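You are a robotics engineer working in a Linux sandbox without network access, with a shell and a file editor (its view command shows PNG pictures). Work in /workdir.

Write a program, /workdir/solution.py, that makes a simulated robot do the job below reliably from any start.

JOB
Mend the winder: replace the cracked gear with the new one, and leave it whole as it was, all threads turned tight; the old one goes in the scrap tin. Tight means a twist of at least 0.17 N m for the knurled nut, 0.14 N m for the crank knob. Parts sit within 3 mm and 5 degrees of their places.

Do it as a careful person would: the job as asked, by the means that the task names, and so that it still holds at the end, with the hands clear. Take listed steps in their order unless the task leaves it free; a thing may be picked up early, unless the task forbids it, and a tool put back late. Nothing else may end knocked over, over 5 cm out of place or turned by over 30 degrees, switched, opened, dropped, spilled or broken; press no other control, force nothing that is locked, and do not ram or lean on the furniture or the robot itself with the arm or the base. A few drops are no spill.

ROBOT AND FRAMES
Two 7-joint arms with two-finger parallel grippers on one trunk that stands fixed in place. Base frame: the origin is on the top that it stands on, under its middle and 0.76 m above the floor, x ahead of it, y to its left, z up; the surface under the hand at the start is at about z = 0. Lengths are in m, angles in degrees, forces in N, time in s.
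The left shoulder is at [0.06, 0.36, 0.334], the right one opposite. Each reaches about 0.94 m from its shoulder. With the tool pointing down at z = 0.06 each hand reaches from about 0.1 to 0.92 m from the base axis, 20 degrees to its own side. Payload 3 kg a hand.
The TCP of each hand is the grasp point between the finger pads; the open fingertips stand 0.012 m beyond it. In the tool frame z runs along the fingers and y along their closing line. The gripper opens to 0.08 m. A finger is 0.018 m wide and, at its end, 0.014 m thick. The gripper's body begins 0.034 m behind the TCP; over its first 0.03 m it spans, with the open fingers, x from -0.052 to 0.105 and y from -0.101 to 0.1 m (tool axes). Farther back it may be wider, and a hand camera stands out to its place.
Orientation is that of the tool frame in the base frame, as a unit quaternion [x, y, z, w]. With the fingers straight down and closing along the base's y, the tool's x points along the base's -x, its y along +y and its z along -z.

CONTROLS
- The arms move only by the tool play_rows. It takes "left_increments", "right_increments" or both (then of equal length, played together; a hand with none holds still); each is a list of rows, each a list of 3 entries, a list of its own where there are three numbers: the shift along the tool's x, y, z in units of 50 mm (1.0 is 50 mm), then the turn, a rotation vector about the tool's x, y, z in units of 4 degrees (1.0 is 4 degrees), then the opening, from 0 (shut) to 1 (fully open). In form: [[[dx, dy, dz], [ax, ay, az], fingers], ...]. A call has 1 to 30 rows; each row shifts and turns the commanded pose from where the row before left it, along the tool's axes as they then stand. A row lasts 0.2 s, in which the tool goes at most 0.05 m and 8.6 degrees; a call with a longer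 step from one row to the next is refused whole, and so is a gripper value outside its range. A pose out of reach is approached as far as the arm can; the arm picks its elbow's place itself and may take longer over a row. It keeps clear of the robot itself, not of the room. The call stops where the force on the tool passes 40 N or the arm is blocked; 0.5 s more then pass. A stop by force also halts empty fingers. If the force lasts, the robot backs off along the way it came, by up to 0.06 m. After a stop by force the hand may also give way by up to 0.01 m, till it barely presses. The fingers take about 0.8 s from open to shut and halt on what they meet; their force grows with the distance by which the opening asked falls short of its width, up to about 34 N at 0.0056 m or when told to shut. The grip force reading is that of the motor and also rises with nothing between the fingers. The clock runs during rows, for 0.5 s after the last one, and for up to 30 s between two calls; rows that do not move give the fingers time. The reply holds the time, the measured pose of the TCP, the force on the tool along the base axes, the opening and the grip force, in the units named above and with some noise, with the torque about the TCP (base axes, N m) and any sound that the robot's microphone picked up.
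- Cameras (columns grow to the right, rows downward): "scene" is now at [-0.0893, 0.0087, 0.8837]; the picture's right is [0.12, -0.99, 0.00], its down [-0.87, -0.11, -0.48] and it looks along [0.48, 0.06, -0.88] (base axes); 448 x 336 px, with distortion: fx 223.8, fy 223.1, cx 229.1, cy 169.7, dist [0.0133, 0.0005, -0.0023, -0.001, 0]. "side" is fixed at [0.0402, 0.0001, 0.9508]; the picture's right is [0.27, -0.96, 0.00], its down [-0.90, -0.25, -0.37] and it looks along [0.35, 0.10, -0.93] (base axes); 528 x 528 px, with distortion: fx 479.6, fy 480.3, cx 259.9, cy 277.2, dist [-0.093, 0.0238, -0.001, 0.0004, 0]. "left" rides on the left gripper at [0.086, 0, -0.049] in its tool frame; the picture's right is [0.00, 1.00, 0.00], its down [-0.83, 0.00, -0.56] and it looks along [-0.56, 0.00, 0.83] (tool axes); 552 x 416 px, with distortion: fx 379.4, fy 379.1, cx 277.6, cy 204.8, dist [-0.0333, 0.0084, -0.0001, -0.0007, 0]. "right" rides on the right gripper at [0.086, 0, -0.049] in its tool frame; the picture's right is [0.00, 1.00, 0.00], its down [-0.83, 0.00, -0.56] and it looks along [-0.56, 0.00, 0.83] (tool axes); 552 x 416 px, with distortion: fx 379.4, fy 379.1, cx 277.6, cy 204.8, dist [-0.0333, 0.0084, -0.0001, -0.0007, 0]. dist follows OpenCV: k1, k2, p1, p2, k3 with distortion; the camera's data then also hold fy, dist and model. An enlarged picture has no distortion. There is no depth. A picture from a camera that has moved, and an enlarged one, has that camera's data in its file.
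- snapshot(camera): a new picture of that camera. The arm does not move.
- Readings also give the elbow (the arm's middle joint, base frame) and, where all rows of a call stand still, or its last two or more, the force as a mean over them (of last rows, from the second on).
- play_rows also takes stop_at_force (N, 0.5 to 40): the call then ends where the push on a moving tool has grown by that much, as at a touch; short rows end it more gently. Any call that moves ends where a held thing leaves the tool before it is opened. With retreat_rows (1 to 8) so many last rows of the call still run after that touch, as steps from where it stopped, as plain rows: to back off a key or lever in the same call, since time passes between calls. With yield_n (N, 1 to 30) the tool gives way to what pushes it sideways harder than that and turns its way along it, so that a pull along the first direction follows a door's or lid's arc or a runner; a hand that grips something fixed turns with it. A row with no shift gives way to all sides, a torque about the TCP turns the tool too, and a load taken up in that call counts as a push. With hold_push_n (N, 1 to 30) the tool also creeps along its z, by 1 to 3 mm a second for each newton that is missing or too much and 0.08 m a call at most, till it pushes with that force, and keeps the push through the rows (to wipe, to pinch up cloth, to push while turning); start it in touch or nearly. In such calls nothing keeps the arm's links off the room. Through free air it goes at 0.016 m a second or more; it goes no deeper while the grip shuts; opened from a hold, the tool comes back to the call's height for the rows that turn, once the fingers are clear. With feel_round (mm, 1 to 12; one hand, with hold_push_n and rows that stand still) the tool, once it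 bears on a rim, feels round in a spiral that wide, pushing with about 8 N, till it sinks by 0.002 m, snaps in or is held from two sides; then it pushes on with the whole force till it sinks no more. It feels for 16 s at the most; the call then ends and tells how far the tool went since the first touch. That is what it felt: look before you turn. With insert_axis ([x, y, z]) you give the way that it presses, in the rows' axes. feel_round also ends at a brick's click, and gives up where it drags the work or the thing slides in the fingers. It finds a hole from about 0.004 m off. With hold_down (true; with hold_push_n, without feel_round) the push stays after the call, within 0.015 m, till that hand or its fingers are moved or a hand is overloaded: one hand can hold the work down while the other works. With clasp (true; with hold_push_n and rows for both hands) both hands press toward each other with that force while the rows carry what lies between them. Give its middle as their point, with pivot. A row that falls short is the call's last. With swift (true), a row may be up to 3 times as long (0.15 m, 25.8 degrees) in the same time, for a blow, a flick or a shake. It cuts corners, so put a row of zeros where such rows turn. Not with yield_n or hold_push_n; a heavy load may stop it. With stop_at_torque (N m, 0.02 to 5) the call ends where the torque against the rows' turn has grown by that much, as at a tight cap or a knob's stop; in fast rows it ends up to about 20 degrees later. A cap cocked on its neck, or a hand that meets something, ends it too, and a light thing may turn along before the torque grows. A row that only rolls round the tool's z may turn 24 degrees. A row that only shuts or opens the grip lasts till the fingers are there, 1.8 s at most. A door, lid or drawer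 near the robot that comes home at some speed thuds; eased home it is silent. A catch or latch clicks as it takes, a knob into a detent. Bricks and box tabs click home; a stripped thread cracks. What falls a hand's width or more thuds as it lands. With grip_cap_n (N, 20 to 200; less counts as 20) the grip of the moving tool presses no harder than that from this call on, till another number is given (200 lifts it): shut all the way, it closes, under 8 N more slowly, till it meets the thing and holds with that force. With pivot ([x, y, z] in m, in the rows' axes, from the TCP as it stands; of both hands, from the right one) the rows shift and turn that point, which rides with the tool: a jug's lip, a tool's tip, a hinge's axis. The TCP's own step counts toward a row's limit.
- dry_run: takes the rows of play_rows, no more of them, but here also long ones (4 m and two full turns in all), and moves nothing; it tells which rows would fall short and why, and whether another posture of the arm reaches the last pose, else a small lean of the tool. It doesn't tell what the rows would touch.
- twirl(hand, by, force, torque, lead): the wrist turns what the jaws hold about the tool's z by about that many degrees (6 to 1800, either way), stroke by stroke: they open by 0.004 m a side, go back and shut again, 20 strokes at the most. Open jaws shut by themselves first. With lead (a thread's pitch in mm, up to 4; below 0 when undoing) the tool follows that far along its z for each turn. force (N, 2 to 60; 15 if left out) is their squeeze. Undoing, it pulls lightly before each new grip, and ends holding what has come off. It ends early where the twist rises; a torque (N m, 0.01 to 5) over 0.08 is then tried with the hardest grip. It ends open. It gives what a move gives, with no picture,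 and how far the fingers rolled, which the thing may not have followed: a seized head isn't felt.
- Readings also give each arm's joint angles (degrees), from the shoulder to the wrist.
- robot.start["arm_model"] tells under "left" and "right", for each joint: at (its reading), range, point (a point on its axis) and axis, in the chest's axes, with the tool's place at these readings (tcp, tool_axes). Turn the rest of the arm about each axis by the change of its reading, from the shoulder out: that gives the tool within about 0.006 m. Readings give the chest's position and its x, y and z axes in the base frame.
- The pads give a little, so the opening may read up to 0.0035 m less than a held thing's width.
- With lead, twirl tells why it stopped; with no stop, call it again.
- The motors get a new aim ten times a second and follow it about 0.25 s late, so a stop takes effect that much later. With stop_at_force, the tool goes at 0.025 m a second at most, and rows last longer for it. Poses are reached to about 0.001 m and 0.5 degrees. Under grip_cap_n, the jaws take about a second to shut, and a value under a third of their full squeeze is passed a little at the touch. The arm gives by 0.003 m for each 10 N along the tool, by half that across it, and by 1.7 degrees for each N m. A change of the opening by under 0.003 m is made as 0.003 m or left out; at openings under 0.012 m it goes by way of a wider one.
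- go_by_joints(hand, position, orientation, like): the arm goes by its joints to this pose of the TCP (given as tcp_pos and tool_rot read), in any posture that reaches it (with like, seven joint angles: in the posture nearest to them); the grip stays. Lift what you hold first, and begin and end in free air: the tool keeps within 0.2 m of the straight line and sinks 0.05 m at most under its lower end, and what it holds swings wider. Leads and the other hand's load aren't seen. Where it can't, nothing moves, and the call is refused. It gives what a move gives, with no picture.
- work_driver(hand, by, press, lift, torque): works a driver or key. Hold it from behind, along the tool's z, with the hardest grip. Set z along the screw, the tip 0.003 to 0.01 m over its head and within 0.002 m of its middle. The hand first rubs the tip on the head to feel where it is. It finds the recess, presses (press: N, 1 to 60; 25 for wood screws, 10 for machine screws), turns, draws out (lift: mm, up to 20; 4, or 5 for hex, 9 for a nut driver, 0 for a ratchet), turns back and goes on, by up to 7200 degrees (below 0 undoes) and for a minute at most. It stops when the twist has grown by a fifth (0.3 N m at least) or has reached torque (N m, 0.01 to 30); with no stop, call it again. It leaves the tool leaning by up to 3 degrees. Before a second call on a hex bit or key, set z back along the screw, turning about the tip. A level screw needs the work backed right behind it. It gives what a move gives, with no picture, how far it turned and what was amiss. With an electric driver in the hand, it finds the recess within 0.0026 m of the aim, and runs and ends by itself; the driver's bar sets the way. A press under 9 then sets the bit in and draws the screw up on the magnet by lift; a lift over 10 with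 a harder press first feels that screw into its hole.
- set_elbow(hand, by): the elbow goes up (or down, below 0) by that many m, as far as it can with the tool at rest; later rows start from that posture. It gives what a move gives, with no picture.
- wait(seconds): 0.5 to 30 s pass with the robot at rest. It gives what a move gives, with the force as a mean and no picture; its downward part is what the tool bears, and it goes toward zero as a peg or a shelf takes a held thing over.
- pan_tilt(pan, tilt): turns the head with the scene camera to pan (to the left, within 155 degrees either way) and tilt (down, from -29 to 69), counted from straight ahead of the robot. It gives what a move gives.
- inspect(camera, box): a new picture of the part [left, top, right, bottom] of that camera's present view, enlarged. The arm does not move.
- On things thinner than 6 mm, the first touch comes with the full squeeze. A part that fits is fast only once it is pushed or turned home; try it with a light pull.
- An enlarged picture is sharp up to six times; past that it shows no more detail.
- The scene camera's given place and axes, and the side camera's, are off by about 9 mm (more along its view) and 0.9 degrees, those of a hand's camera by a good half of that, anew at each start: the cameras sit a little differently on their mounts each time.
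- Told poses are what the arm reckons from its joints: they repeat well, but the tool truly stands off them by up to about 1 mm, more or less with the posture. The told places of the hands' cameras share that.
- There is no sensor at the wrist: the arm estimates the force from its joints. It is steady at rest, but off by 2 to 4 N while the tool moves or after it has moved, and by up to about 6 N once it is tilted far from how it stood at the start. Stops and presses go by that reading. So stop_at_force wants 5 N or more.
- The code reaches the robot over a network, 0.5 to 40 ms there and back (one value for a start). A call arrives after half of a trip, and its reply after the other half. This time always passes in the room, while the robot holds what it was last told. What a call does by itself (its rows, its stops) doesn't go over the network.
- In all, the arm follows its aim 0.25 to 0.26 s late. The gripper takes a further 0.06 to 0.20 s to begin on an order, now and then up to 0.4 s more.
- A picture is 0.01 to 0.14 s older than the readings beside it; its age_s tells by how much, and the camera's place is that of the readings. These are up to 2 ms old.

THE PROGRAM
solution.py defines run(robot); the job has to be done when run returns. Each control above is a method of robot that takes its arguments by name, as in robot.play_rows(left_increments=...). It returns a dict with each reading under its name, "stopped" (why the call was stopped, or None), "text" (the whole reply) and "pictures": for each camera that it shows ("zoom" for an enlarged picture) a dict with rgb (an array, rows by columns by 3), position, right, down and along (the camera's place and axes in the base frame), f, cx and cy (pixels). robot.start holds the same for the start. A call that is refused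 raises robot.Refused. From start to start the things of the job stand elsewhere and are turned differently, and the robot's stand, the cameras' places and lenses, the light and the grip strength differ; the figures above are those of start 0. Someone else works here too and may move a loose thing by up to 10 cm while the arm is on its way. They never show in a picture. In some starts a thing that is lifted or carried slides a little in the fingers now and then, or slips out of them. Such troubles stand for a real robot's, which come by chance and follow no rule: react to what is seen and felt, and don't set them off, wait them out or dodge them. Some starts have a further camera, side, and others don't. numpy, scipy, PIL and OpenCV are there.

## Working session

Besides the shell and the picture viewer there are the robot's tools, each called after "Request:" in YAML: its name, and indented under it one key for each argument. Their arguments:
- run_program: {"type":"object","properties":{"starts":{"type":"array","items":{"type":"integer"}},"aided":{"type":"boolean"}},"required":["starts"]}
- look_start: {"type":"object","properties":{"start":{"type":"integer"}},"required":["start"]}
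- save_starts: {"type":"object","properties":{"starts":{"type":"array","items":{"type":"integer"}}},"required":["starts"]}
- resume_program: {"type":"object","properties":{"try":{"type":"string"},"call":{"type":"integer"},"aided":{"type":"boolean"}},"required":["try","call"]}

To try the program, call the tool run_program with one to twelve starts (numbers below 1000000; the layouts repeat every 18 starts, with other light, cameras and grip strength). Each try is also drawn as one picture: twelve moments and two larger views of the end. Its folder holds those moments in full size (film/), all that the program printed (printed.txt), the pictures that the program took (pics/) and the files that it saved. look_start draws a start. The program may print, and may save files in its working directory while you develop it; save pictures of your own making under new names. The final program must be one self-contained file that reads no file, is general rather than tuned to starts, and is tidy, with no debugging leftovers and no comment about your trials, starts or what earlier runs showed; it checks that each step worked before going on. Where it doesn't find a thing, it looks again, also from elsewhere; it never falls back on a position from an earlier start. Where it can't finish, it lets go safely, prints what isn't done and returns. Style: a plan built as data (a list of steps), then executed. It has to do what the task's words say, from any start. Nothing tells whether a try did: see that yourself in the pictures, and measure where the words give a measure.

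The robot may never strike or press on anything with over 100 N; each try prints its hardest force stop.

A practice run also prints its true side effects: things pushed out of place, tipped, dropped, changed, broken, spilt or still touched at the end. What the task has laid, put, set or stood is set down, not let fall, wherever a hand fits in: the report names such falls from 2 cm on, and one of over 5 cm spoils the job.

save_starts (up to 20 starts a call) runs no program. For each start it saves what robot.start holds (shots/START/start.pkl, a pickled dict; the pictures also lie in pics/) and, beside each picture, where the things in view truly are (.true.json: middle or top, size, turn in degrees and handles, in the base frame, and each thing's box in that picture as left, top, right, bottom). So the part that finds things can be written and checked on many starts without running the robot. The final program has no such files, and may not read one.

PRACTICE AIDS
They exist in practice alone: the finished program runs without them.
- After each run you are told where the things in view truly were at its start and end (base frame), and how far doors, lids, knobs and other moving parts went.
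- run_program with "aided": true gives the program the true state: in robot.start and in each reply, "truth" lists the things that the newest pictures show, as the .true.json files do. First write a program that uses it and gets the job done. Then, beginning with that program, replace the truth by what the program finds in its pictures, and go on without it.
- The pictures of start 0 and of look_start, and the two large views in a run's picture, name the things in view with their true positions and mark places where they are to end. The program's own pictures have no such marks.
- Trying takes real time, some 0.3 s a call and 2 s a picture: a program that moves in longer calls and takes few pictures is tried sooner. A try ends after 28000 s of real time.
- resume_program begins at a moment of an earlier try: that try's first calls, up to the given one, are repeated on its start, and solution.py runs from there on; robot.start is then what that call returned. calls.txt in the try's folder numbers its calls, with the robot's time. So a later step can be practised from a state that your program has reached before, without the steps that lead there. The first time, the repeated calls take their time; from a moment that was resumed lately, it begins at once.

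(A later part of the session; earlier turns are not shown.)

```bash
cd /workdir && wc -l src/*.py dev/hooks.py && cat dev/build.sh && cat src/10_geometry.py src/20_shapes.py
```

```text
  247 src/10_geometry.py
  106 src/20_shapes.py
  251 src/30_vision.py
  111 src/40_arm.py
   49 src/50_bench.py
  263 src/60_hand.py
  297 src/70_steps.py
   97 dev/hooks.py
 1421 total
#!/bin/bash
# build.sh [stop-step] [resume-state]   (no args: dev build of the whole plan; "final": no hooks)
cd /workdir
cat src/[1-9]*.py > solution.py
if [ "$1" != final ]; then cat dev/hooks.py >> solution.py; echo "STOP=${1:-99}; RESUME='${2:-}'" >> solution.py; fi
python3 -c "import ast;ast.parse(open('solution.py').read())" && wc -l solution.py
"""Mend the wool winder: take it apart, change the cracked gear and build it up again.

The right hand does the work. Every part is found by fitting the edges of its shape to pictures
from the hand's camera, whose mount is first calibrated on the winder itself. Shapes are given in
millimetres; all else is in metres, degrees and newtons.
"""
from dataclasses import dataclass

import cv2
import numpy as np
from scipy.optimize import least_squares
from scipy.spatial.transform import Rotation

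MM = 0.001
UP = np.array([0.0, 0.0, 1.0])


class Trouble(Exception):
    """A step did not go as it should."""


# ---------------------------------------------------------------- frames

def frame(x=0.0, y=0.0, z=0.0, yaw=0.0):
    pose = np.eye(4)
    pose[:3, :3] = Rotation.from_euler("z", yaw, degrees=True).as_matrix()
    pose[:3, 3] = x, y, z
    return pose


def moved(pose, points):
    return np.asarray(points) @ pose[:3, :3].T + pose[:3, 3]


def nudged(pose, change, about=(0.0, 0.0, 0.0)):
    """The pose shifted by change[:3] and turned by change[3:] (degrees) about a point, in its own axes."""
    step = np.eye(4)
    step[:3, :3] = Rotation.from_rotvec(change[3:], degrees=True).as_matrix()
    step[:3, 3] = about - step[:3, :3] @ about + change[:3]
    return pose @ step


def inverse(pose):
    return np.linalg.inv(pose)


def place_of(pose):
    return pose[:3, 3].copy()


def yaw_of(pose):
    return np.degrees(np.arctan2(pose[1, 0], pose[0, 0]))


def lean_of(pose):
    return np.degrees(np.arccos(np.clip(pose[2, 2], -1, 1)))


def wrapped(angle, period=360.0):
    return (angle + period / 2) % period - period / 2


def apart(one, other):
    """The level distance between two poses."""
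    return np.linalg.norm(one[:2, 3] - other[:2, 3])


def change_between(one, other):
    """The shift and the turn that nudge one pose onto another."""
    step = inverse(one) @ other
    return step[:3, 3], Rotation.from_matrix(step[:3, :3]).as_rotvec(degrees=True)


def lattice(*axes):
    return np.stack(np.meshgrid(*axes, indexing="ij"), -1).reshape(-1, len(axes))


# ---------------------------------------------------------------- shapes

def polar(radii, angles):
    return np.stack([radii * np.cos(np.radians(angles)), radii * np.sin(np.radians(angles))], -1)


AROUND = polar(1.0, (np.arange(0, 360, 90)[:, None] + np.linspace(0.01, 89.99, 31)).ravel())


class Solid:
    """An upright body: an oblong core, or just an axis, padded by a radius that changes with height.

    levels are (height, radius) from the bottom up. rims are the levels that show as edges, flanks
    tells whether the silhouette does, and a hole has edges but no substance.
    """

    def __init__(self, *levels, core=(0, 0), at=(0, 0), rims=(), flanks=True, hole=False):
        self.heights, self.radii = np.array(levels, float).T * MM
        self.half, self.at = np.array(core) * MM / 2, np.array(at) * MM
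        self.rims, self.flanks, self.hole = [k % len(levels) for k in rims], flanks and not hole, hole
        self.rings = [self.ring(height, radius, 0.8 * MM) for height, radius in zip(self.heights, self.radii)]

    def outline(self, radius):
        return np.sign(AROUND) * self.half + AROUND * radius

    def beyond(self, flat):
        """How far level points lie outside the core."""
        over = np.abs(flat) - self.half
        return np.linalg.norm(np.maximum(over, 0), axis=1) + np.minimum(over.max(1), 0)

    def ring(self, height, radius, spacing):
        """Evenly spaced points round the body at one level, and the ring's direction at each."""
        outline = self.outline(radius)
        sides = np.roll(outline, -1, 0) - outline
        lengths = np.linalg.norm(sides, axis=1)
        ends = np.cumsum(lengths)
        count = int(np.clip(ends[-1] / spacing, 16, 300))
        marks = (np.arange(count) + 0.5) / count * ends[-1]
        side = np.searchsorted(ends, marks)
        ways = sides[side] / lengths[side, None]
        points = outline[side] + ways * (marks - ends[side] + lengths[side])[:, None] + self.at
        return np.c_[points, np.full(count, height)], np.c_[ways, np.zeros(count)]

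    def holds(self, points, margin=0.0):
        """Which points lie in the body, grown by margin."""
        flat, height = points[:, :2] - self.at, points[:, 2]
        inside = (height > self.heights[0] - margin) & (height < self.heights[-1] + margin) & (not self.hole)
        inside[inside] = self.beyond(flat[inside]) < np.interp(height[inside], self.heights, self.radii) + margin
        return inside

    def edges(self, eye):
        """Points and directions of the rims, and of the silhouette as seen from eye."""
        found = [self.rings[k] for k in self.rims]
        if not self.flanks:
            return found
        rises, flares = np.r_[0, np.diff(self.heights), 0], np.r_[1, np.diff(self.radii), -1]

        def facing(band, points, outward):
            sight = eye - points
            return (sight[:, :2] * outward).sum(1) * rises[band] > sight[:, 2] * flares[band]

        for k, (points, ways) in enumerate(self.rings):
            outward = ways[:, 1::-1] * [1, -1]
            turns = (facing(k, points, outward) != facing(k + 1, points, outward)) & (k not in self.rims)
            found.append((points[turns], ways[turns]))
        outlines = [np.c_[self.outline(radius) + self.at, np.full(len(AROUND), height)]
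                    for height, radius in zip(self.heights, self.radii)]
        for band, (low, high) in enumerate(zip(outlines, outlines[1:]), 1):
            front = facing(band, low, AROUND)
            for k in np.flatnonzero(front != np.roll(front, 1)):
                rise = high[k] - low[k]
                count = int(np.clip(np.linalg.norm(rise) / (0.8 * MM), 1, 50))
                found.append((low[k] + rise * ((np.arange(count) + 0.5) / count)[:, None],
                              np.tile(rise / np.linalg.norm(rise), (count, 1))))
        return found


class Toothed(Solid):
    """A gear's disc, with a tooth at the given angle."""

    def __init__(self, count, angle):
        radii = (1.75 * count + np.array([-3.9, 0.2, 3.2])) * MM
        spans = np.degrees(np.array([6.1, 4.4, 1.9]) * MM / radii) / 2
        self.angles = (angle + np.arange(count)[:, None] * 360 / count + np.r_[-spans, spans[::-1]]).ravel()
        self.reaches = np.tile(np.r_[radii, radii[::-1]], count)
        super().__init__((0, 0), (10, 0), rims=(0, 1), flanks=False)

    def outline(self, radius):
        return polar(self.reaches, self.angles)

    def beyond(self, flat):
        angles = np.degrees(np.arctan2(flat[:, 1], flat[:, 0]))
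        return np.hypot(*flat.T) - np.interp(angles, self.angles, self.reaches, period=360)


class Placed:
    """A shape set at a pose within a larger shape."""

    def __init__(self, shape, pose):
        self.shape, self.pose = shape, pose

    def holds(self, points, margin=0.0):
        return within([(self.shape, self.pose)], points, margin)

    def edges(self, eye):
        local = moved(inverse(self.pose), eye)
        return [(moved(self.pose, points), ways @ self.pose[:3, :3].T)
                for solid in self.shape for points, ways in solid.edges(local)]


def block(low, high, core, **options):
    return Solid((low, 0), (high, 0), core=core, **options)


def bore(radius, height, at=(0, 0)):
    return Solid((height - 1, radius), (height, radius), at=at, rims=(-1,), hole=True)


def within(scene, points, margin=0.0):
    """Which points lie in any body of a scene, a list of (shape, pose)."""
    inside = np.zeros(len(points), bool)
    for shape, pose in scene:
        local = moved(inverse(pose), points)
        for solid in shape:
            inside |= solid.holds(local, margin)
    return inside


def cloud(shape):
    """Points on and within the rings of a shape."""
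    rings = [points[::3] for solid in shape if not solid.hole for points, _ in solid.rings]
    return np.vstack([ring.mean(0) + (ring - ring.mean(0)) * scale for ring in rings for scale in (1, 0.7, 0.35)])


def radius_of(shape):
    return np.hypot(*cloud(shape)[:, :2].T).max()


def is_round(shape):
    return not any(isinstance(solid, Toothed) or solid.half.any() or solid.at.any() for solid in shape)


def bands(scene):
    """The corner points of convex slices that together make up a scene."""
    return [moved(pose, np.vstack([low[0], high[0]])) for shape, pose in scene for solid in shape
            if not solid.hole for low, high in zip(solid.rings, solid.rings[1:])]


def disc(radius):
    return cv2.getStructuringElement(cv2.MORPH_ELLIPSE, (2 * radius + 1,) * 2)


class Relief:
    """How high a scene stands over each millimetre of the bench, with its bodies grown by margin."""

    CORNER, SIZE = np.array([0.0, -0.7]), np.array([900, 1400])

    def __init__(self, scene, floor, margin):
        heights = np.zeros(self.SIZE[::-1], np.float32)
        for band in sorted(bands(scene), key=lambda band: band[:, 2].max()):
            cv2.fillConvexPoly(heights, cv2.convexHull(self.cells(band)), float(band[:, 2].max() + margin))
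        self.heights = np.maximum(cv2.dilate(heights, disc(round(margin / MM))), floor)

    def cells(self, points):
        return np.clip(np.rint((points[:, :2] - self.CORNER) / MM), 0, self.SIZE - 1).astype(np.int32)

    def depth(self, points):
        """How far the worst of some points lies under the relief."""
        column, row = self.cells(points).T
        return (self.heights[row, column] - points[:, 2]).max()


# ---------------------------------------------------------------- the things

def stud(height, tip=2.0):
    return [Solid((0, 3), (height - 1.6, 3), (height, tip), rims=(-1,))]


def shafted(teeth):
    return [Toothed(teeth, 0), Solid((10, 10.5), (31.5, 10.5), (32, 10), rims=(-1,)),
            Solid((32, 0.3), (44.8, 0.3), core=(13.4, 13.4), rims=(-1,))]


def fingers(opening):
    return [block(low, high, (width, thick), at=(0, side * (opening / MM + thick) / 2))
            for side in (-1, 1) for low, high, width, thick in ((-8, 12, 18, 14), (-34, -8, 20, 28))]


STUD_V, CRANK_V, IDLER_V, CONE_V = 132, -50, 21, 64

BASE = [Solid((0, 0.1), (0.4, 1.5), (1.5, 2.6), (3, 3), (13, 3), (14.5, 2.6), (15.6, 1.5), (16, 0.1), core=(109, 304)),
        Solid((16, 10), (38, 10), at=(0, -STUD_V), rims=(-1,)), Solid((16, 10), (38, 10), at=(0, STUD_V), rims=(-1,)),
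        Solid((16, 2), (122, 2), at=(50, 145)), Solid((122, 2), (142, 2), core=(0, 16), at=(50, 145), flanks=False)]
PLATE = [block(0, 10, (36, 296), rims=(0, 1)), bore(11.3, 10, (0, CRANK_V)), bore(11.3, 10, (0, CONE_V)),
         bore(3.75, 10, (0, -STUD_V)), bore(3.75, 10, (0, STUD_V))]
NUT = [Solid((0, 12.1), (1.2, 12.5), (10.7, 12.5), (11.9, 11.85), rims=(-1,)), bore(3.35, 11.9)]
KNOB = [Solid((0, 12.1), (1.2, 12.4), (10.7, 12.4), (11.9, 11.85), (15.8, 10.5), rims=(-2, -1))]
CRANK = [Solid((0, 16), (12.7, 16), rims=(-1,)), block(11.7, 12.7, (15, 15), rims=(-1,), hole=True),
         Solid((1.9, 0.5), (3.9, 2.5), (9, 2.5), (11, 0.5), core=(10.6, 45), at=(0, -37)),
         Solid((11, 4.9), (30.4, 9.3), (36.3, 10.4), (46.5, 7.5), (48, 5.8), at=(0, -53.3))]
CONE = [Solid((0, 14), (15, 14), flanks=False), Solid((15, 40), (18, 40), rims=(-1,)),
        Solid((18, 20.8), (93, 17.2), (95.5, 14.7))]
GEAR = [Toothed(14, 90), Solid((10, 10.2), (19.7, 10.2), (20.5, 9.6), rims=(-1,)), bore(3.4, 20.5)]
TIN = [Solid((0, 8.6), (3, 11.6), (18.3, 12.4), (20.3, 11.4), core=(76.8, 76.8))]
BACKDROP = [block(0, 270, (300, 1400), at=(170, 0))]
HAND = [block(-64, -34, (40, 202)), block(-140, -64, (58, 204)), block(-76, -40, (26, 34), at=(-39, 0)),
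        block(-80, -62, (44, 30), at=(45, 0)), block(-80, -44, (42, 44), at=(84.5, 0))]


@dataclass
class Hold:
    """How the hand takes a part: the height (mm) at which it pinches, and the part's width there (mm).

    yaw and tilt are the hand's while the part is on the winder; a part that is not round
    there is keyed, and is taken that way wherever it lies.
    """
    height: float
    width: float
    yaw: float = 0.0
    tilt: float = 0.0
    keyed: bool = False


@dataclass
class Thread:
    """The twist that makes a part tight, and the yaws between which the hand has room to turn it."""
    twist: float
    room: tuple = (0, 240)


@dataclass(eq=False)
class Thing:
    """Something on the bench.

    seat is where it sits on the winder (mm along it and above its foot), and turn how it is turned on
    its bearer; it fits there again after each period. It goes entry mm deep on the bearer, and waits
    meanwhile at spot (mm across and along the winder, and the hand's yaw).
    """
    name: str
    shape: list
    seat: tuple = None
    period: float = 360.0
    bearer: str = None
    hold: Hold = None
    entry: float = 0.0
    spot: tuple = None
    thread: Thread = None
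    mounted: bool = True
    turn: float = 0.0
    pose: np.ndarray = None


def things_of_the_job():
    def gear(name, **more):
        return Thing(name, GEAR, (IDLER_V, 16), 360 / 14, "idler pin", Hold(18.5, 20, 90), 21, (-60, -220, 90), **more)

    things = [
        Thing("base", BASE, (0, 0)),
        Thing("right stud", stud(21), (-STUD_V, 38)),
        Thing("left stud", stud(21), (STUD_V, 38)),
        Thing("crank pin", stud(11), (CRANK_V, 61)),
        Thing("idler pin", stud(21, 1.5), (IDLER_V, 16)),
        Thing("large gear", shafted(26), (CRANK_V, 16)),
        Thing("small gear", [*shafted(10), bore(3.4, 44.8)], (CONE_V, 16)),
        gear("cracked gear"),
        gear("new gear", mounted=False),
        Thing("plate", PLATE, (0, 38), 360, "base", Hold(6.5, 35.7, 90, keyed=True), 24, (-103, 0, 90)),
        Thing("right nut", NUT, (-STUD_V, 48), 1, "right stud", Hold(7.5, 23.8), 11, (130, -185, 0), Thread(0.17)),
        Thing("left nut", NUT, (STUD_V, 48), 1, "left stud", Hold(8.2, 23.8, 15, -12), 11, (130, -45, 0),
              Thread(0.17, (-40, 70))),
        Thing("crank", CRANK, (CRANK_V, 48.5), 360, "large gear", Hold(8.8, 30.2, 90, keyed=True), 24, (130, -92, 0)),
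        Thing("knob", KNOB, (CRANK_V, 62.4), 1, "crank pin", Hold(7, 23.8), 10, (130, -140, 0), Thread(0.14)),
        Thing("cone", CONE, (CONE_V, 48.7), 90, "small gear", Hold(71, 35.4), 13, (130, 90, 0)),
        Thing("tin", TIN, period=90, mounted=False),
    ]
    return {thing.name: thing for thing in things}
```

```bash
cd /workdir && cat src/30_vision.py src/40_arm.py
```

```text
# ---------------------------------------------------------------- pictures

class View:
    """A picture with the pose of its camera; mount corrects the told pose of a hand's camera."""

    def __init__(self, picture, tool=None, mount=np.zeros(6), clutter=()):
        self.rgb = np.asarray(picture["rgb"], np.float32)
        self.focal = np.array([picture["f"], picture.get("fy", picture["f"])])
        self.centre = np.array([picture["cx"], picture["cy"]])
        self.lens = np.array(picture.get("dist", np.zeros(5)))
        self.told = np.eye(4)
        self.told[:3, :3] = Rotation.from_matrix(
            np.array([picture["right"], picture["down"], picture["along"]]).T).as_matrix()
        self.told[:3, 3] = picture["position"]
        self.tool = self.told if tool is None else tool
        self.clutter = list(clutter)
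        self.pose = self.mounted(mount)

    def mounted(self, mount):
        on_tool = inverse(self.tool) @ self.told
        return nudged(self.tool, mount, place_of(on_tool)) @ on_tool

    def pixels(self, points, camera=None):
        local = moved(inverse(self.pose if camera is None else camera), points)
        flat = local[..., :2] / np.maximum(local[..., 2:], 0.01)
        if self.lens.any():
            square = np.minimum((flat ** 2).sum(-1, keepdims=True), 4)
            k1, k2, p1, p2 = self.lens[:4]
            flat = flat * (1 + k1 * square + k2 * square ** 2 + 2 * flat @ [[p2], [p1]]) + square * [p2, p1]
        return flat * self.focal + self.centre

    def shows(self, pixels, border=3):
        return ((pixels >= border) & (pixels < np.array(self.rgb.shape[1::-1]) - border - 1)).all(-1)

    def sharpness(self, point):
        """Pixels to a metre at that point."""
        return self.focal[0] / max(moved(inverse(self.pose), point)[2], 0.02)

    def hidden(self, points, scene):
        ways = place_of(self.pose) - points
        ways /= np.linalg.norm(ways, axis=1, keepdims=True)
        steps = np.r_[0.7, 1.5:12:1.5, 12:190:2.5] * MM
        path = points[:, None] + ways[:, None] * steps[:, None]
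        inside = within([*scene, *self.clutter], path.reshape(-1, 3), -0.1 * MM)
        return inside.reshape(len(points), len(steps)).any(1)

    def edges(self, shape, pose, most=700):
        """The edge points of a shape that this picture should show, and their directions."""
        eye = moved(inverse(pose), place_of(self.pose))
        points, ways = (np.vstack(each) for each in zip(*[e for solid in shape for e in solid.edges(eye)]))
        keep = np.flatnonzero(self.shows(self.pixels(moved(pose, points))))
        keep = keep[np.linspace(0, len(keep) - 1, min(len(keep), most)).astype(int)]
        keep = keep[~self.hidden(moved(pose, points[keep]), [(shape, pose)])]
        return points[keep], ways[keep]

    def normals(self, pose, points, ways):
        pixels = self.pixels(moved(pose, points))
        along = self.pixels(moved(pose, points + ways * 0.1 * MM)) - pixels
        along /= np.linalg.norm(along, axis=1, keepdims=True) + 1e-9
        return pixels, along[:, ::-1] * [1, -1]

    def colours(self, pixels):
        grid = np.asarray(pixels, np.float32)
        return cv2.remap(self.rgb, grid.reshape(len(grid), -1, 2), None, cv2.INTER_LINEAR,
                         borderMode=cv2.BORDER_REPLICATE).reshape(grid.shape[:-1] + (3,))

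    def nearest_edges(self, pixels, normals, span):
        """For each point, how far along its normal the best edge lies (pixels), and its contrast."""
        offsets = np.arange(-np.ceil(span) - 2, np.ceil(span) + 2.1, 0.5)
        line = pixels[:, None] + offsets[:, None] * normals[:, None]
        beside = normals[:, None, ::-1] * [1, -1]
        profile = np.mean([self.colours(line + k * beside) for k in (-2, -1, 0, 1, 2)], 0)
        profile = (profile[:, :-2] + 2 * profile[:, 1:-1] + profile[:, 2:]) / 4
        slope, offsets = np.linalg.norm(profile[:, 2:] - profile[:, :-2], axis=2), offsets[2:-2]
        before, here, after = slope[:, :-2], slope[:, 1:-1], slope[:, 2:]
        merit = np.sqrt(here) * ((here >= before) & (here > after)) * np.exp(-(offsets[1:-1] / span) ** 2)
        best = np.arange(len(pixels)), merit.argmax(1)
        bend = np.minimum(before[best] - 2 * here[best] + after[best], -1e-6)
        fine = np.clip((before[best] - after[best]) / (2 * bend), -0.5, 0.5)
        return offsets[1:-1][best[1]] + 0.5 * fine, here[best] * (merit[best] > 0)

    def edge_maps(self, spread):
        """How much of an edge there is near each pixel, for eight directions of its normal."""
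        smooth = cv2.GaussianBlur(self.rgb, (0, 0), 1.0)
        across, down = (cv2.Sobel(smooth, cv2.CV_32F, *order, scale=1 / 8) for order in ((1, 0), (0, 1)))
        slopes = [np.linalg.norm(across * x + down * y, axis=2)
                  for x, y in polar(1.0, np.arange(8) * 22.5).astype(np.float32)]
        maps = [np.maximum(slopes[k] - slopes[k - 4], 0) for k in range(8)]
        return np.stack([cv2.GaussianBlur(each / (each + 4), (0, 0), spread) for each in maps])


EDGE_CONTRAST = 2.5


def rank(view, maps, shape, pose, shifts, turns):
    """The best of some shifts and turns of a shape, by how well its edges lie on the picture's; with its merit."""
    best = pose, 0.0
    for turn in turns:
        trial = pose @ frame(yaw=turn)
        points, ways = view.edges(shape, trial, 400)
        if len(points) < 15:
            continue
        normals = view.normals(trial, points, ways)[1]
        layer = np.rint(np.degrees(np.arctan2(normals[:, 1], normals[:, 0])) / 22.5).astype(int) % 8
        pixels = view.pixels(moved(trial, points) + shifts[:, None])
        shown = view.shows(pixels, 0)
        column, row = np.moveaxis(np.rint(pixels).astype(int) * shown[..., None], -1, 0)
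        merits = np.where(shown, maps[layer, row, column], 0).mean(1)
        if merits.max() > best[1]:
            best = frame(*shifts[merits.argmax()]) @ trial, merits.max()
    return best


def capture(view, shape, pose, reach, turns=(0,), upright=False):
    """Lay a shape roughly on the picture's edges, by a level or upright shift within reach and one of some turns."""
    steps = np.linspace(-reach, reach, 21)
    maps = view.edge_maps(max(0.06 * reach * view.sharpness(place_of(pose)), 1.0))
    return rank(view, maps, shape, pose, lattice([0], [0], steps) if upright else lattice(steps, steps, [0]), turns)[0]


def turns_within(shape, angle, step):
    """Turns up to angle either way, so close that no point of the shape skips more than step."""
    count = 0 if is_round(shape) else int(np.ceil(np.radians(angle) * radius_of(shape) / step))
    return np.arange(-count, count + 1) * angle / max(count, 1)


def pair_up(view, shape, pose, span):
    """Model edge points with the picture's edges within span (m) of them."""
    points, ways = view.edges(shape, pose)
    if len(points) < 15:
        return None
    pixels, normals = view.normals(pose, points, ways)
    scale = view.sharpness(moved(pose, points.mean(0)))
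    offsets, contrast = view.nearest_edges(pixels, normals, max(span * scale, 1.5))
    tolerance = max(0.3 * span * scale, 0.5)
    weights = contrast ** 2 / (contrast ** 2 + (2 * EDGE_CONTRAST) ** 2)
    support = np.mean((contrast > EDGE_CONTRAST) & (np.abs(offsets) < max(0.3 * MM * scale, 0.8)))
    return points, normals, (pixels * normals).sum(1) + offsets, weights, tolerance, support


def misfit(view, pairs, pose, camera=None):
    points, normals, goals, weights, tolerance, _ = pairs
    errors = ((view.pixels(moved(pose, points), camera) * normals).sum(1) - goals) / tolerance
    return np.sign(errors) * np.sqrt(weights * np.log1p(errors ** 2) / 2)


def refine(views, shape, pose, freedom, spans=(1.5, 1.0, 0.6, 0.4)):
    """Fit a shape's pose to the edges in some views; freedom is how far it may give in its six ways.

    Returns the pose, and the share of the shape's edges that the pictures bear out.
    """
    change = np.zeros(6)
    for span in spans:
        paired = [(view, pair_up(view, shape, nudged(pose, change * freedom), span * MM)) for view in views]
        paired = [(view, pairs) for view, pairs in paired if pairs]
        if not paired:
            return pose, 0.0

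        def errors(trial):
            return np.concatenate([trial] + [misfit(*each, nudged(pose, trial * freedom)) for each in paired])

        change = least_squares(errors, change, x_scale="jac", max_nfev=15).x
    pose = nudged(pose, change * freedom)
    paired = [pairs for pairs in (pair_up(view, shape, pose, 0.4 * MM) for view in views) if pairs]
    return pose, np.mean([pairs[-1] for pairs in paired] or [0.0])


def freedom_of(shape, level=0.02, upright=0.0003, lean=0.05):
    return np.array([level, level, upright, lean, lean, 0.01 if is_round(shape) else 20])


def scan(view, thing, area, known):
    """The likeliest poses of a thing within an area (a pose and half sizes), away from the known scene."""
    middle, half = area
    step = np.clip(radius_of(thing.shape) / 9, 0.0015, 0.007)
    taken = np.zeros(view.rgb.shape[:2], np.uint8)
    for band in bands(known):
        cv2.fillConvexPoly(taken, cv2.convexHull(np.rint(view.pixels(band)).astype(np.int32)), 1)
    maps = view.edge_maps(max(0.6 * step * view.sharpness(place_of(middle)), 1.0)) * (1 - cv2.dilate(taken, disc(3)))
    steps = np.linspace(-10, 10, 21) * step
    tiles = moved(middle, lattice(*[np.arange(-size + 10 * step, size + 10 * step, 20 * step) for size in half], [0]))
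    turns = turns_within(thing.shape, thing.period / 2, step)
    found = [rank(view, maps, thing.shape, frame(*tile), lattice(steps, steps, [0]), turns)
             for tile in tiles if view.shows(view.pixels(tile), -60)]
    turns = turns_within(thing.shape, turns[-1] / len(turns) * 2, 1.5 * MM)
    fits = [refine([view], thing.shape, capture(view, thing.shape, pose, 2 * step, turns), freedom_of(thing.shape))
            for pose, _ in sorted(found, key=lambda each: -each[1])[:5]]
    return sorted(fits, key=lambda each: -each[1])


MOUNT_FREEDOM = np.array([0.005, 0.005, 0.005, 0.6, 0.6, 0.6])
WINDER_FREEDOM = np.array([0.02, 0.02, 0.002, 0.1, 0.1, 5])


def calibrate(views, shape, pose, reach):
    """The correction of the camera's mount, with the pose of one shape that all views show."""
    guesses = [refine([view], shape, capture(view, shape, pose, reach, (-1.5, 0, 1.5)),
                      np.array([0.02, 0.02, 0.01, 0.5, 0.5, 5]))[0] for view in views]
    freedom, change = np.r_[WINDER_FREEDOM, MOUNT_FREEDOM], np.zeros(12)
    for span, give in ((0.8, 12), (1.2, 1), (0.8, 1), (0.5, 1), (0.4, 1)):
        paired = [(view, pair_up(view, shape, guess, span * MM)) for view, guess in zip(views, guesses)]
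        paired = [(view, pairs) for view, pairs in paired if pairs]

        def errors(trial):
            shift, mount = np.split(trial * freedom, 2)
            return np.concatenate([trial] + [
                misfit(view, (*pairs[:4], pairs[4] * give, 0), nudged(pose, shift), view.mounted(mount))
                for view, pairs in paired])

        change = least_squares(errors, change, x_scale="jac", max_nfev=25).x
        shift, mount = np.split(change * freedom, 2)
        guesses = [nudged(pose, shift)] * len(views)
        for view in views:
            view.pose = view.mounted(mount)
    return mount, guesses[0], np.median([pairs[-1] for _, pairs in paired] or [0.0])


def find_mat(view):
    """The blue mat's pose and half sizes, and the pose of the largest thing on it; None if they don't show."""
    cell, corner = 0.002, np.array([0.0, -0.7])
    grid = lattice(np.arange(450), np.arange(700)).reshape(450, 700, 2) * cell + corner
    pixels = view.pixels(np.dstack([grid, np.full(grid.shape[:2], 0.01)]))
    red, _, blue = np.moveaxis(cv2.GaussianBlur(view.colours(pixels), (0, 0), 1.5) + 1, -1, 0)
    blueness = blue / red * view.shows(pixels)

    def largest(mask):
        cleaned = cv2.morphologyEx(mask.astype(np.uint8), cv2.MORPH_OPEN, disc(5))
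        count, labels, stats, _ = cv2.connectedComponentsWithStats(cleaned)
        return labels == (1 + stats[1:, cv2.CC_STAT_AREA].argmax() if count > 1 else -1)

    def oblong(mask):
        corners = cv2.boxPoints(cv2.minAreaRect(np.argwhere(mask).astype(np.float32))) * cell + corner
        short, long = sorted(np.diff(corners[:3], axis=0), key=np.linalg.norm)
        yaw = wrapped(np.degrees(np.arctan2(short[1], short[0])), 180)
        return frame(*corners.mean(0), 0.0, yaw), np.linalg.norm([short, long], axis=1) / 2

    def filled(mask):
        outlines = cv2.findContours(mask.astype(np.uint8), cv2.RETR_EXTERNAL, cv2.CHAIN_APPROX_SIMPLE)[0]
        return cv2.fillPoly(np.zeros(mask.shape, np.uint8), outlines, 1) > 0

    def merit(mask):
        area = filled(mask).sum() * cell ** 2
        return area * (area / np.prod(2 * oblong(mask)[1])) ** 6 if mask.any() else 0.0

    mat = max((largest(blueness > level) for level in np.arange(1.15, 2.0, 0.07)), key=merit)
    if merit(mat) < 0.05:
        return None
    island = largest(filled(mat) & ~mat)
    return (*oblong(mat), oblong(island)[0]) if island.sum() * cell ** 2 > 0.02 else None


# ---------------------------------------------------------------- the arm

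PINCH = 0.007                                 # parts are pinched this far beyond the TCP
BRISK, GENTLE, CREEP = 0.024, 0.005, 0.002    # m a row
SWING, SPIN = 7.5, 23.0                       # degrees a row
YAWS = -40, 240                               # what the wrist allows
FULL_GRIP, LIGHT_GRIP = 200, 20


def tool_at(stance):
    """The tool's pose at a stance: the pinch point, the yaw, and the tilt about the closing line."""
    return nudged(frame(*stance[:4]), np.r_[0, 0, 0, 0, 180 + stance[4], 0]) @ frame(z=-PINCH)


def wrist_yaw(yaw):
    return np.mean(YAWS) + wrapped(yaw - np.mean(YAWS))


def stance_of(tool):
    yaw = wrist_yaw(np.degrees(np.arctan2(-tool[0, 1], tool[1, 1])))
    along = moved(frame(yaw=-yaw), tool[:3, 2])
    return np.r_[moved(tool, (0, 0, PINCH)), yaw, np.degrees(np.arctan2(-along[0], -along[2]))]


def raised(stance, height):
    return stance + [0, 0, height, 0, 0]


def at_height(stance, height):
    return np.r_[stance[:2], height, stance[3:]]


def at_yaw(stance, yaw):
    return np.r_[stance[:3], yaw, stance[4]]


def between(start, end, pace, turn):
    """Stances from start, which is left out, to end, no more than pace and turn apart."""
    change = end - start
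    count = np.ceil(max(np.linalg.norm(change[:3]) / pace, np.linalg.norm(change[3:]) / turn, 1))
    return np.linspace(start, end, int(count) + 1)[1:]


class Arm:
    """One arm. Moves are queued as rows, from the pose that it is aimed at, and then played."""

    def __init__(self, robot, hand):
        self.robot, self.hand, self.reply = robot, hand, robot.start
        self.rows, self.opening = [], 0.08
        self.aim = self.tool
        self.stance = stance_of(self.aim)

    def reading(self, name):
        return np.array(self.reply[f"{self.hand}_{name}"])

    @property
    def tool(self):
        pose = frame(*self.reading("tcp_pos"))
        pose[:3, :3] = Rotation.from_quat(self.reading("tool_rot")).as_matrix()
        return pose

    @property
    def height(self):
        return stance_of(self.tool)[2]

    def row(self, start, end):
        shift, turn = change_between(start, end)
        return [(shift / 0.05).tolist(), (turn / 4).tolist(), float(self.opening / 0.08)]

    def move(self, stance, pace=BRISK, turn=SWING):
        for aim in map(tool_at, between(self.stance, stance, pace, turn)):
            self.rows.append(self.row(self.aim, aim))
            self.aim = aim
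        self.stance = stance
        return self

    def rest(self, count=1):
        self.rows += [[[0, 0, 0], [0, 0, 0], float(self.opening / 0.08)]] * count
        return self

    def grip(self, opening):
        self.opening = min(opening, 0.08)
        return self.rest()

    def play(self, free=True, **options):
        """Play the queued rows and tell whether a touch ended them. In free air, errors mend the aim."""
        rows, self.rows = self.rows, []
        if any(np.linalg.norm(turn) * 4 > 8.5 for _, turn, _ in rows):
            options["swift"] = True
        for first in range(0, len(rows), 30):
            self.reply = self.robot.play_rows(**{f"{self.hand}_increments": rows[first:first + 30]}, **options)
            shift, turn = change_between(self.aim, self.tool)
            if self.reply["stopped"]:
                break
        if self.reply["stopped"] or np.linalg.norm(shift) > 0.006 or np.linalg.norm(turn) > 2:
            self.aim = self.tool
            self.stance = stance_of(self.aim)
            if self.reply["stopped"] and "stop_at_force" in options:
                return True
            raise Trouble(self.reply["stopped"] or "the arm fell short")
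        if free:
            self.aim = nudged(self.aim, 0.35 * np.r_[shift, turn])
        return False

    def reaches(self, *stances):
        legs = zip([self.stance, *stances], stances)
        path = [self.aim] + [tool_at(each) for start, end in legs for each in between(start, end, 1.0, 60)]
        rows = [self.row(start, end) for start, end in zip(path, path[1:])]
        return "every row is in reach" in self.robot.dry_run(**{f"{self.hand}_increments": rows})["text"]
```

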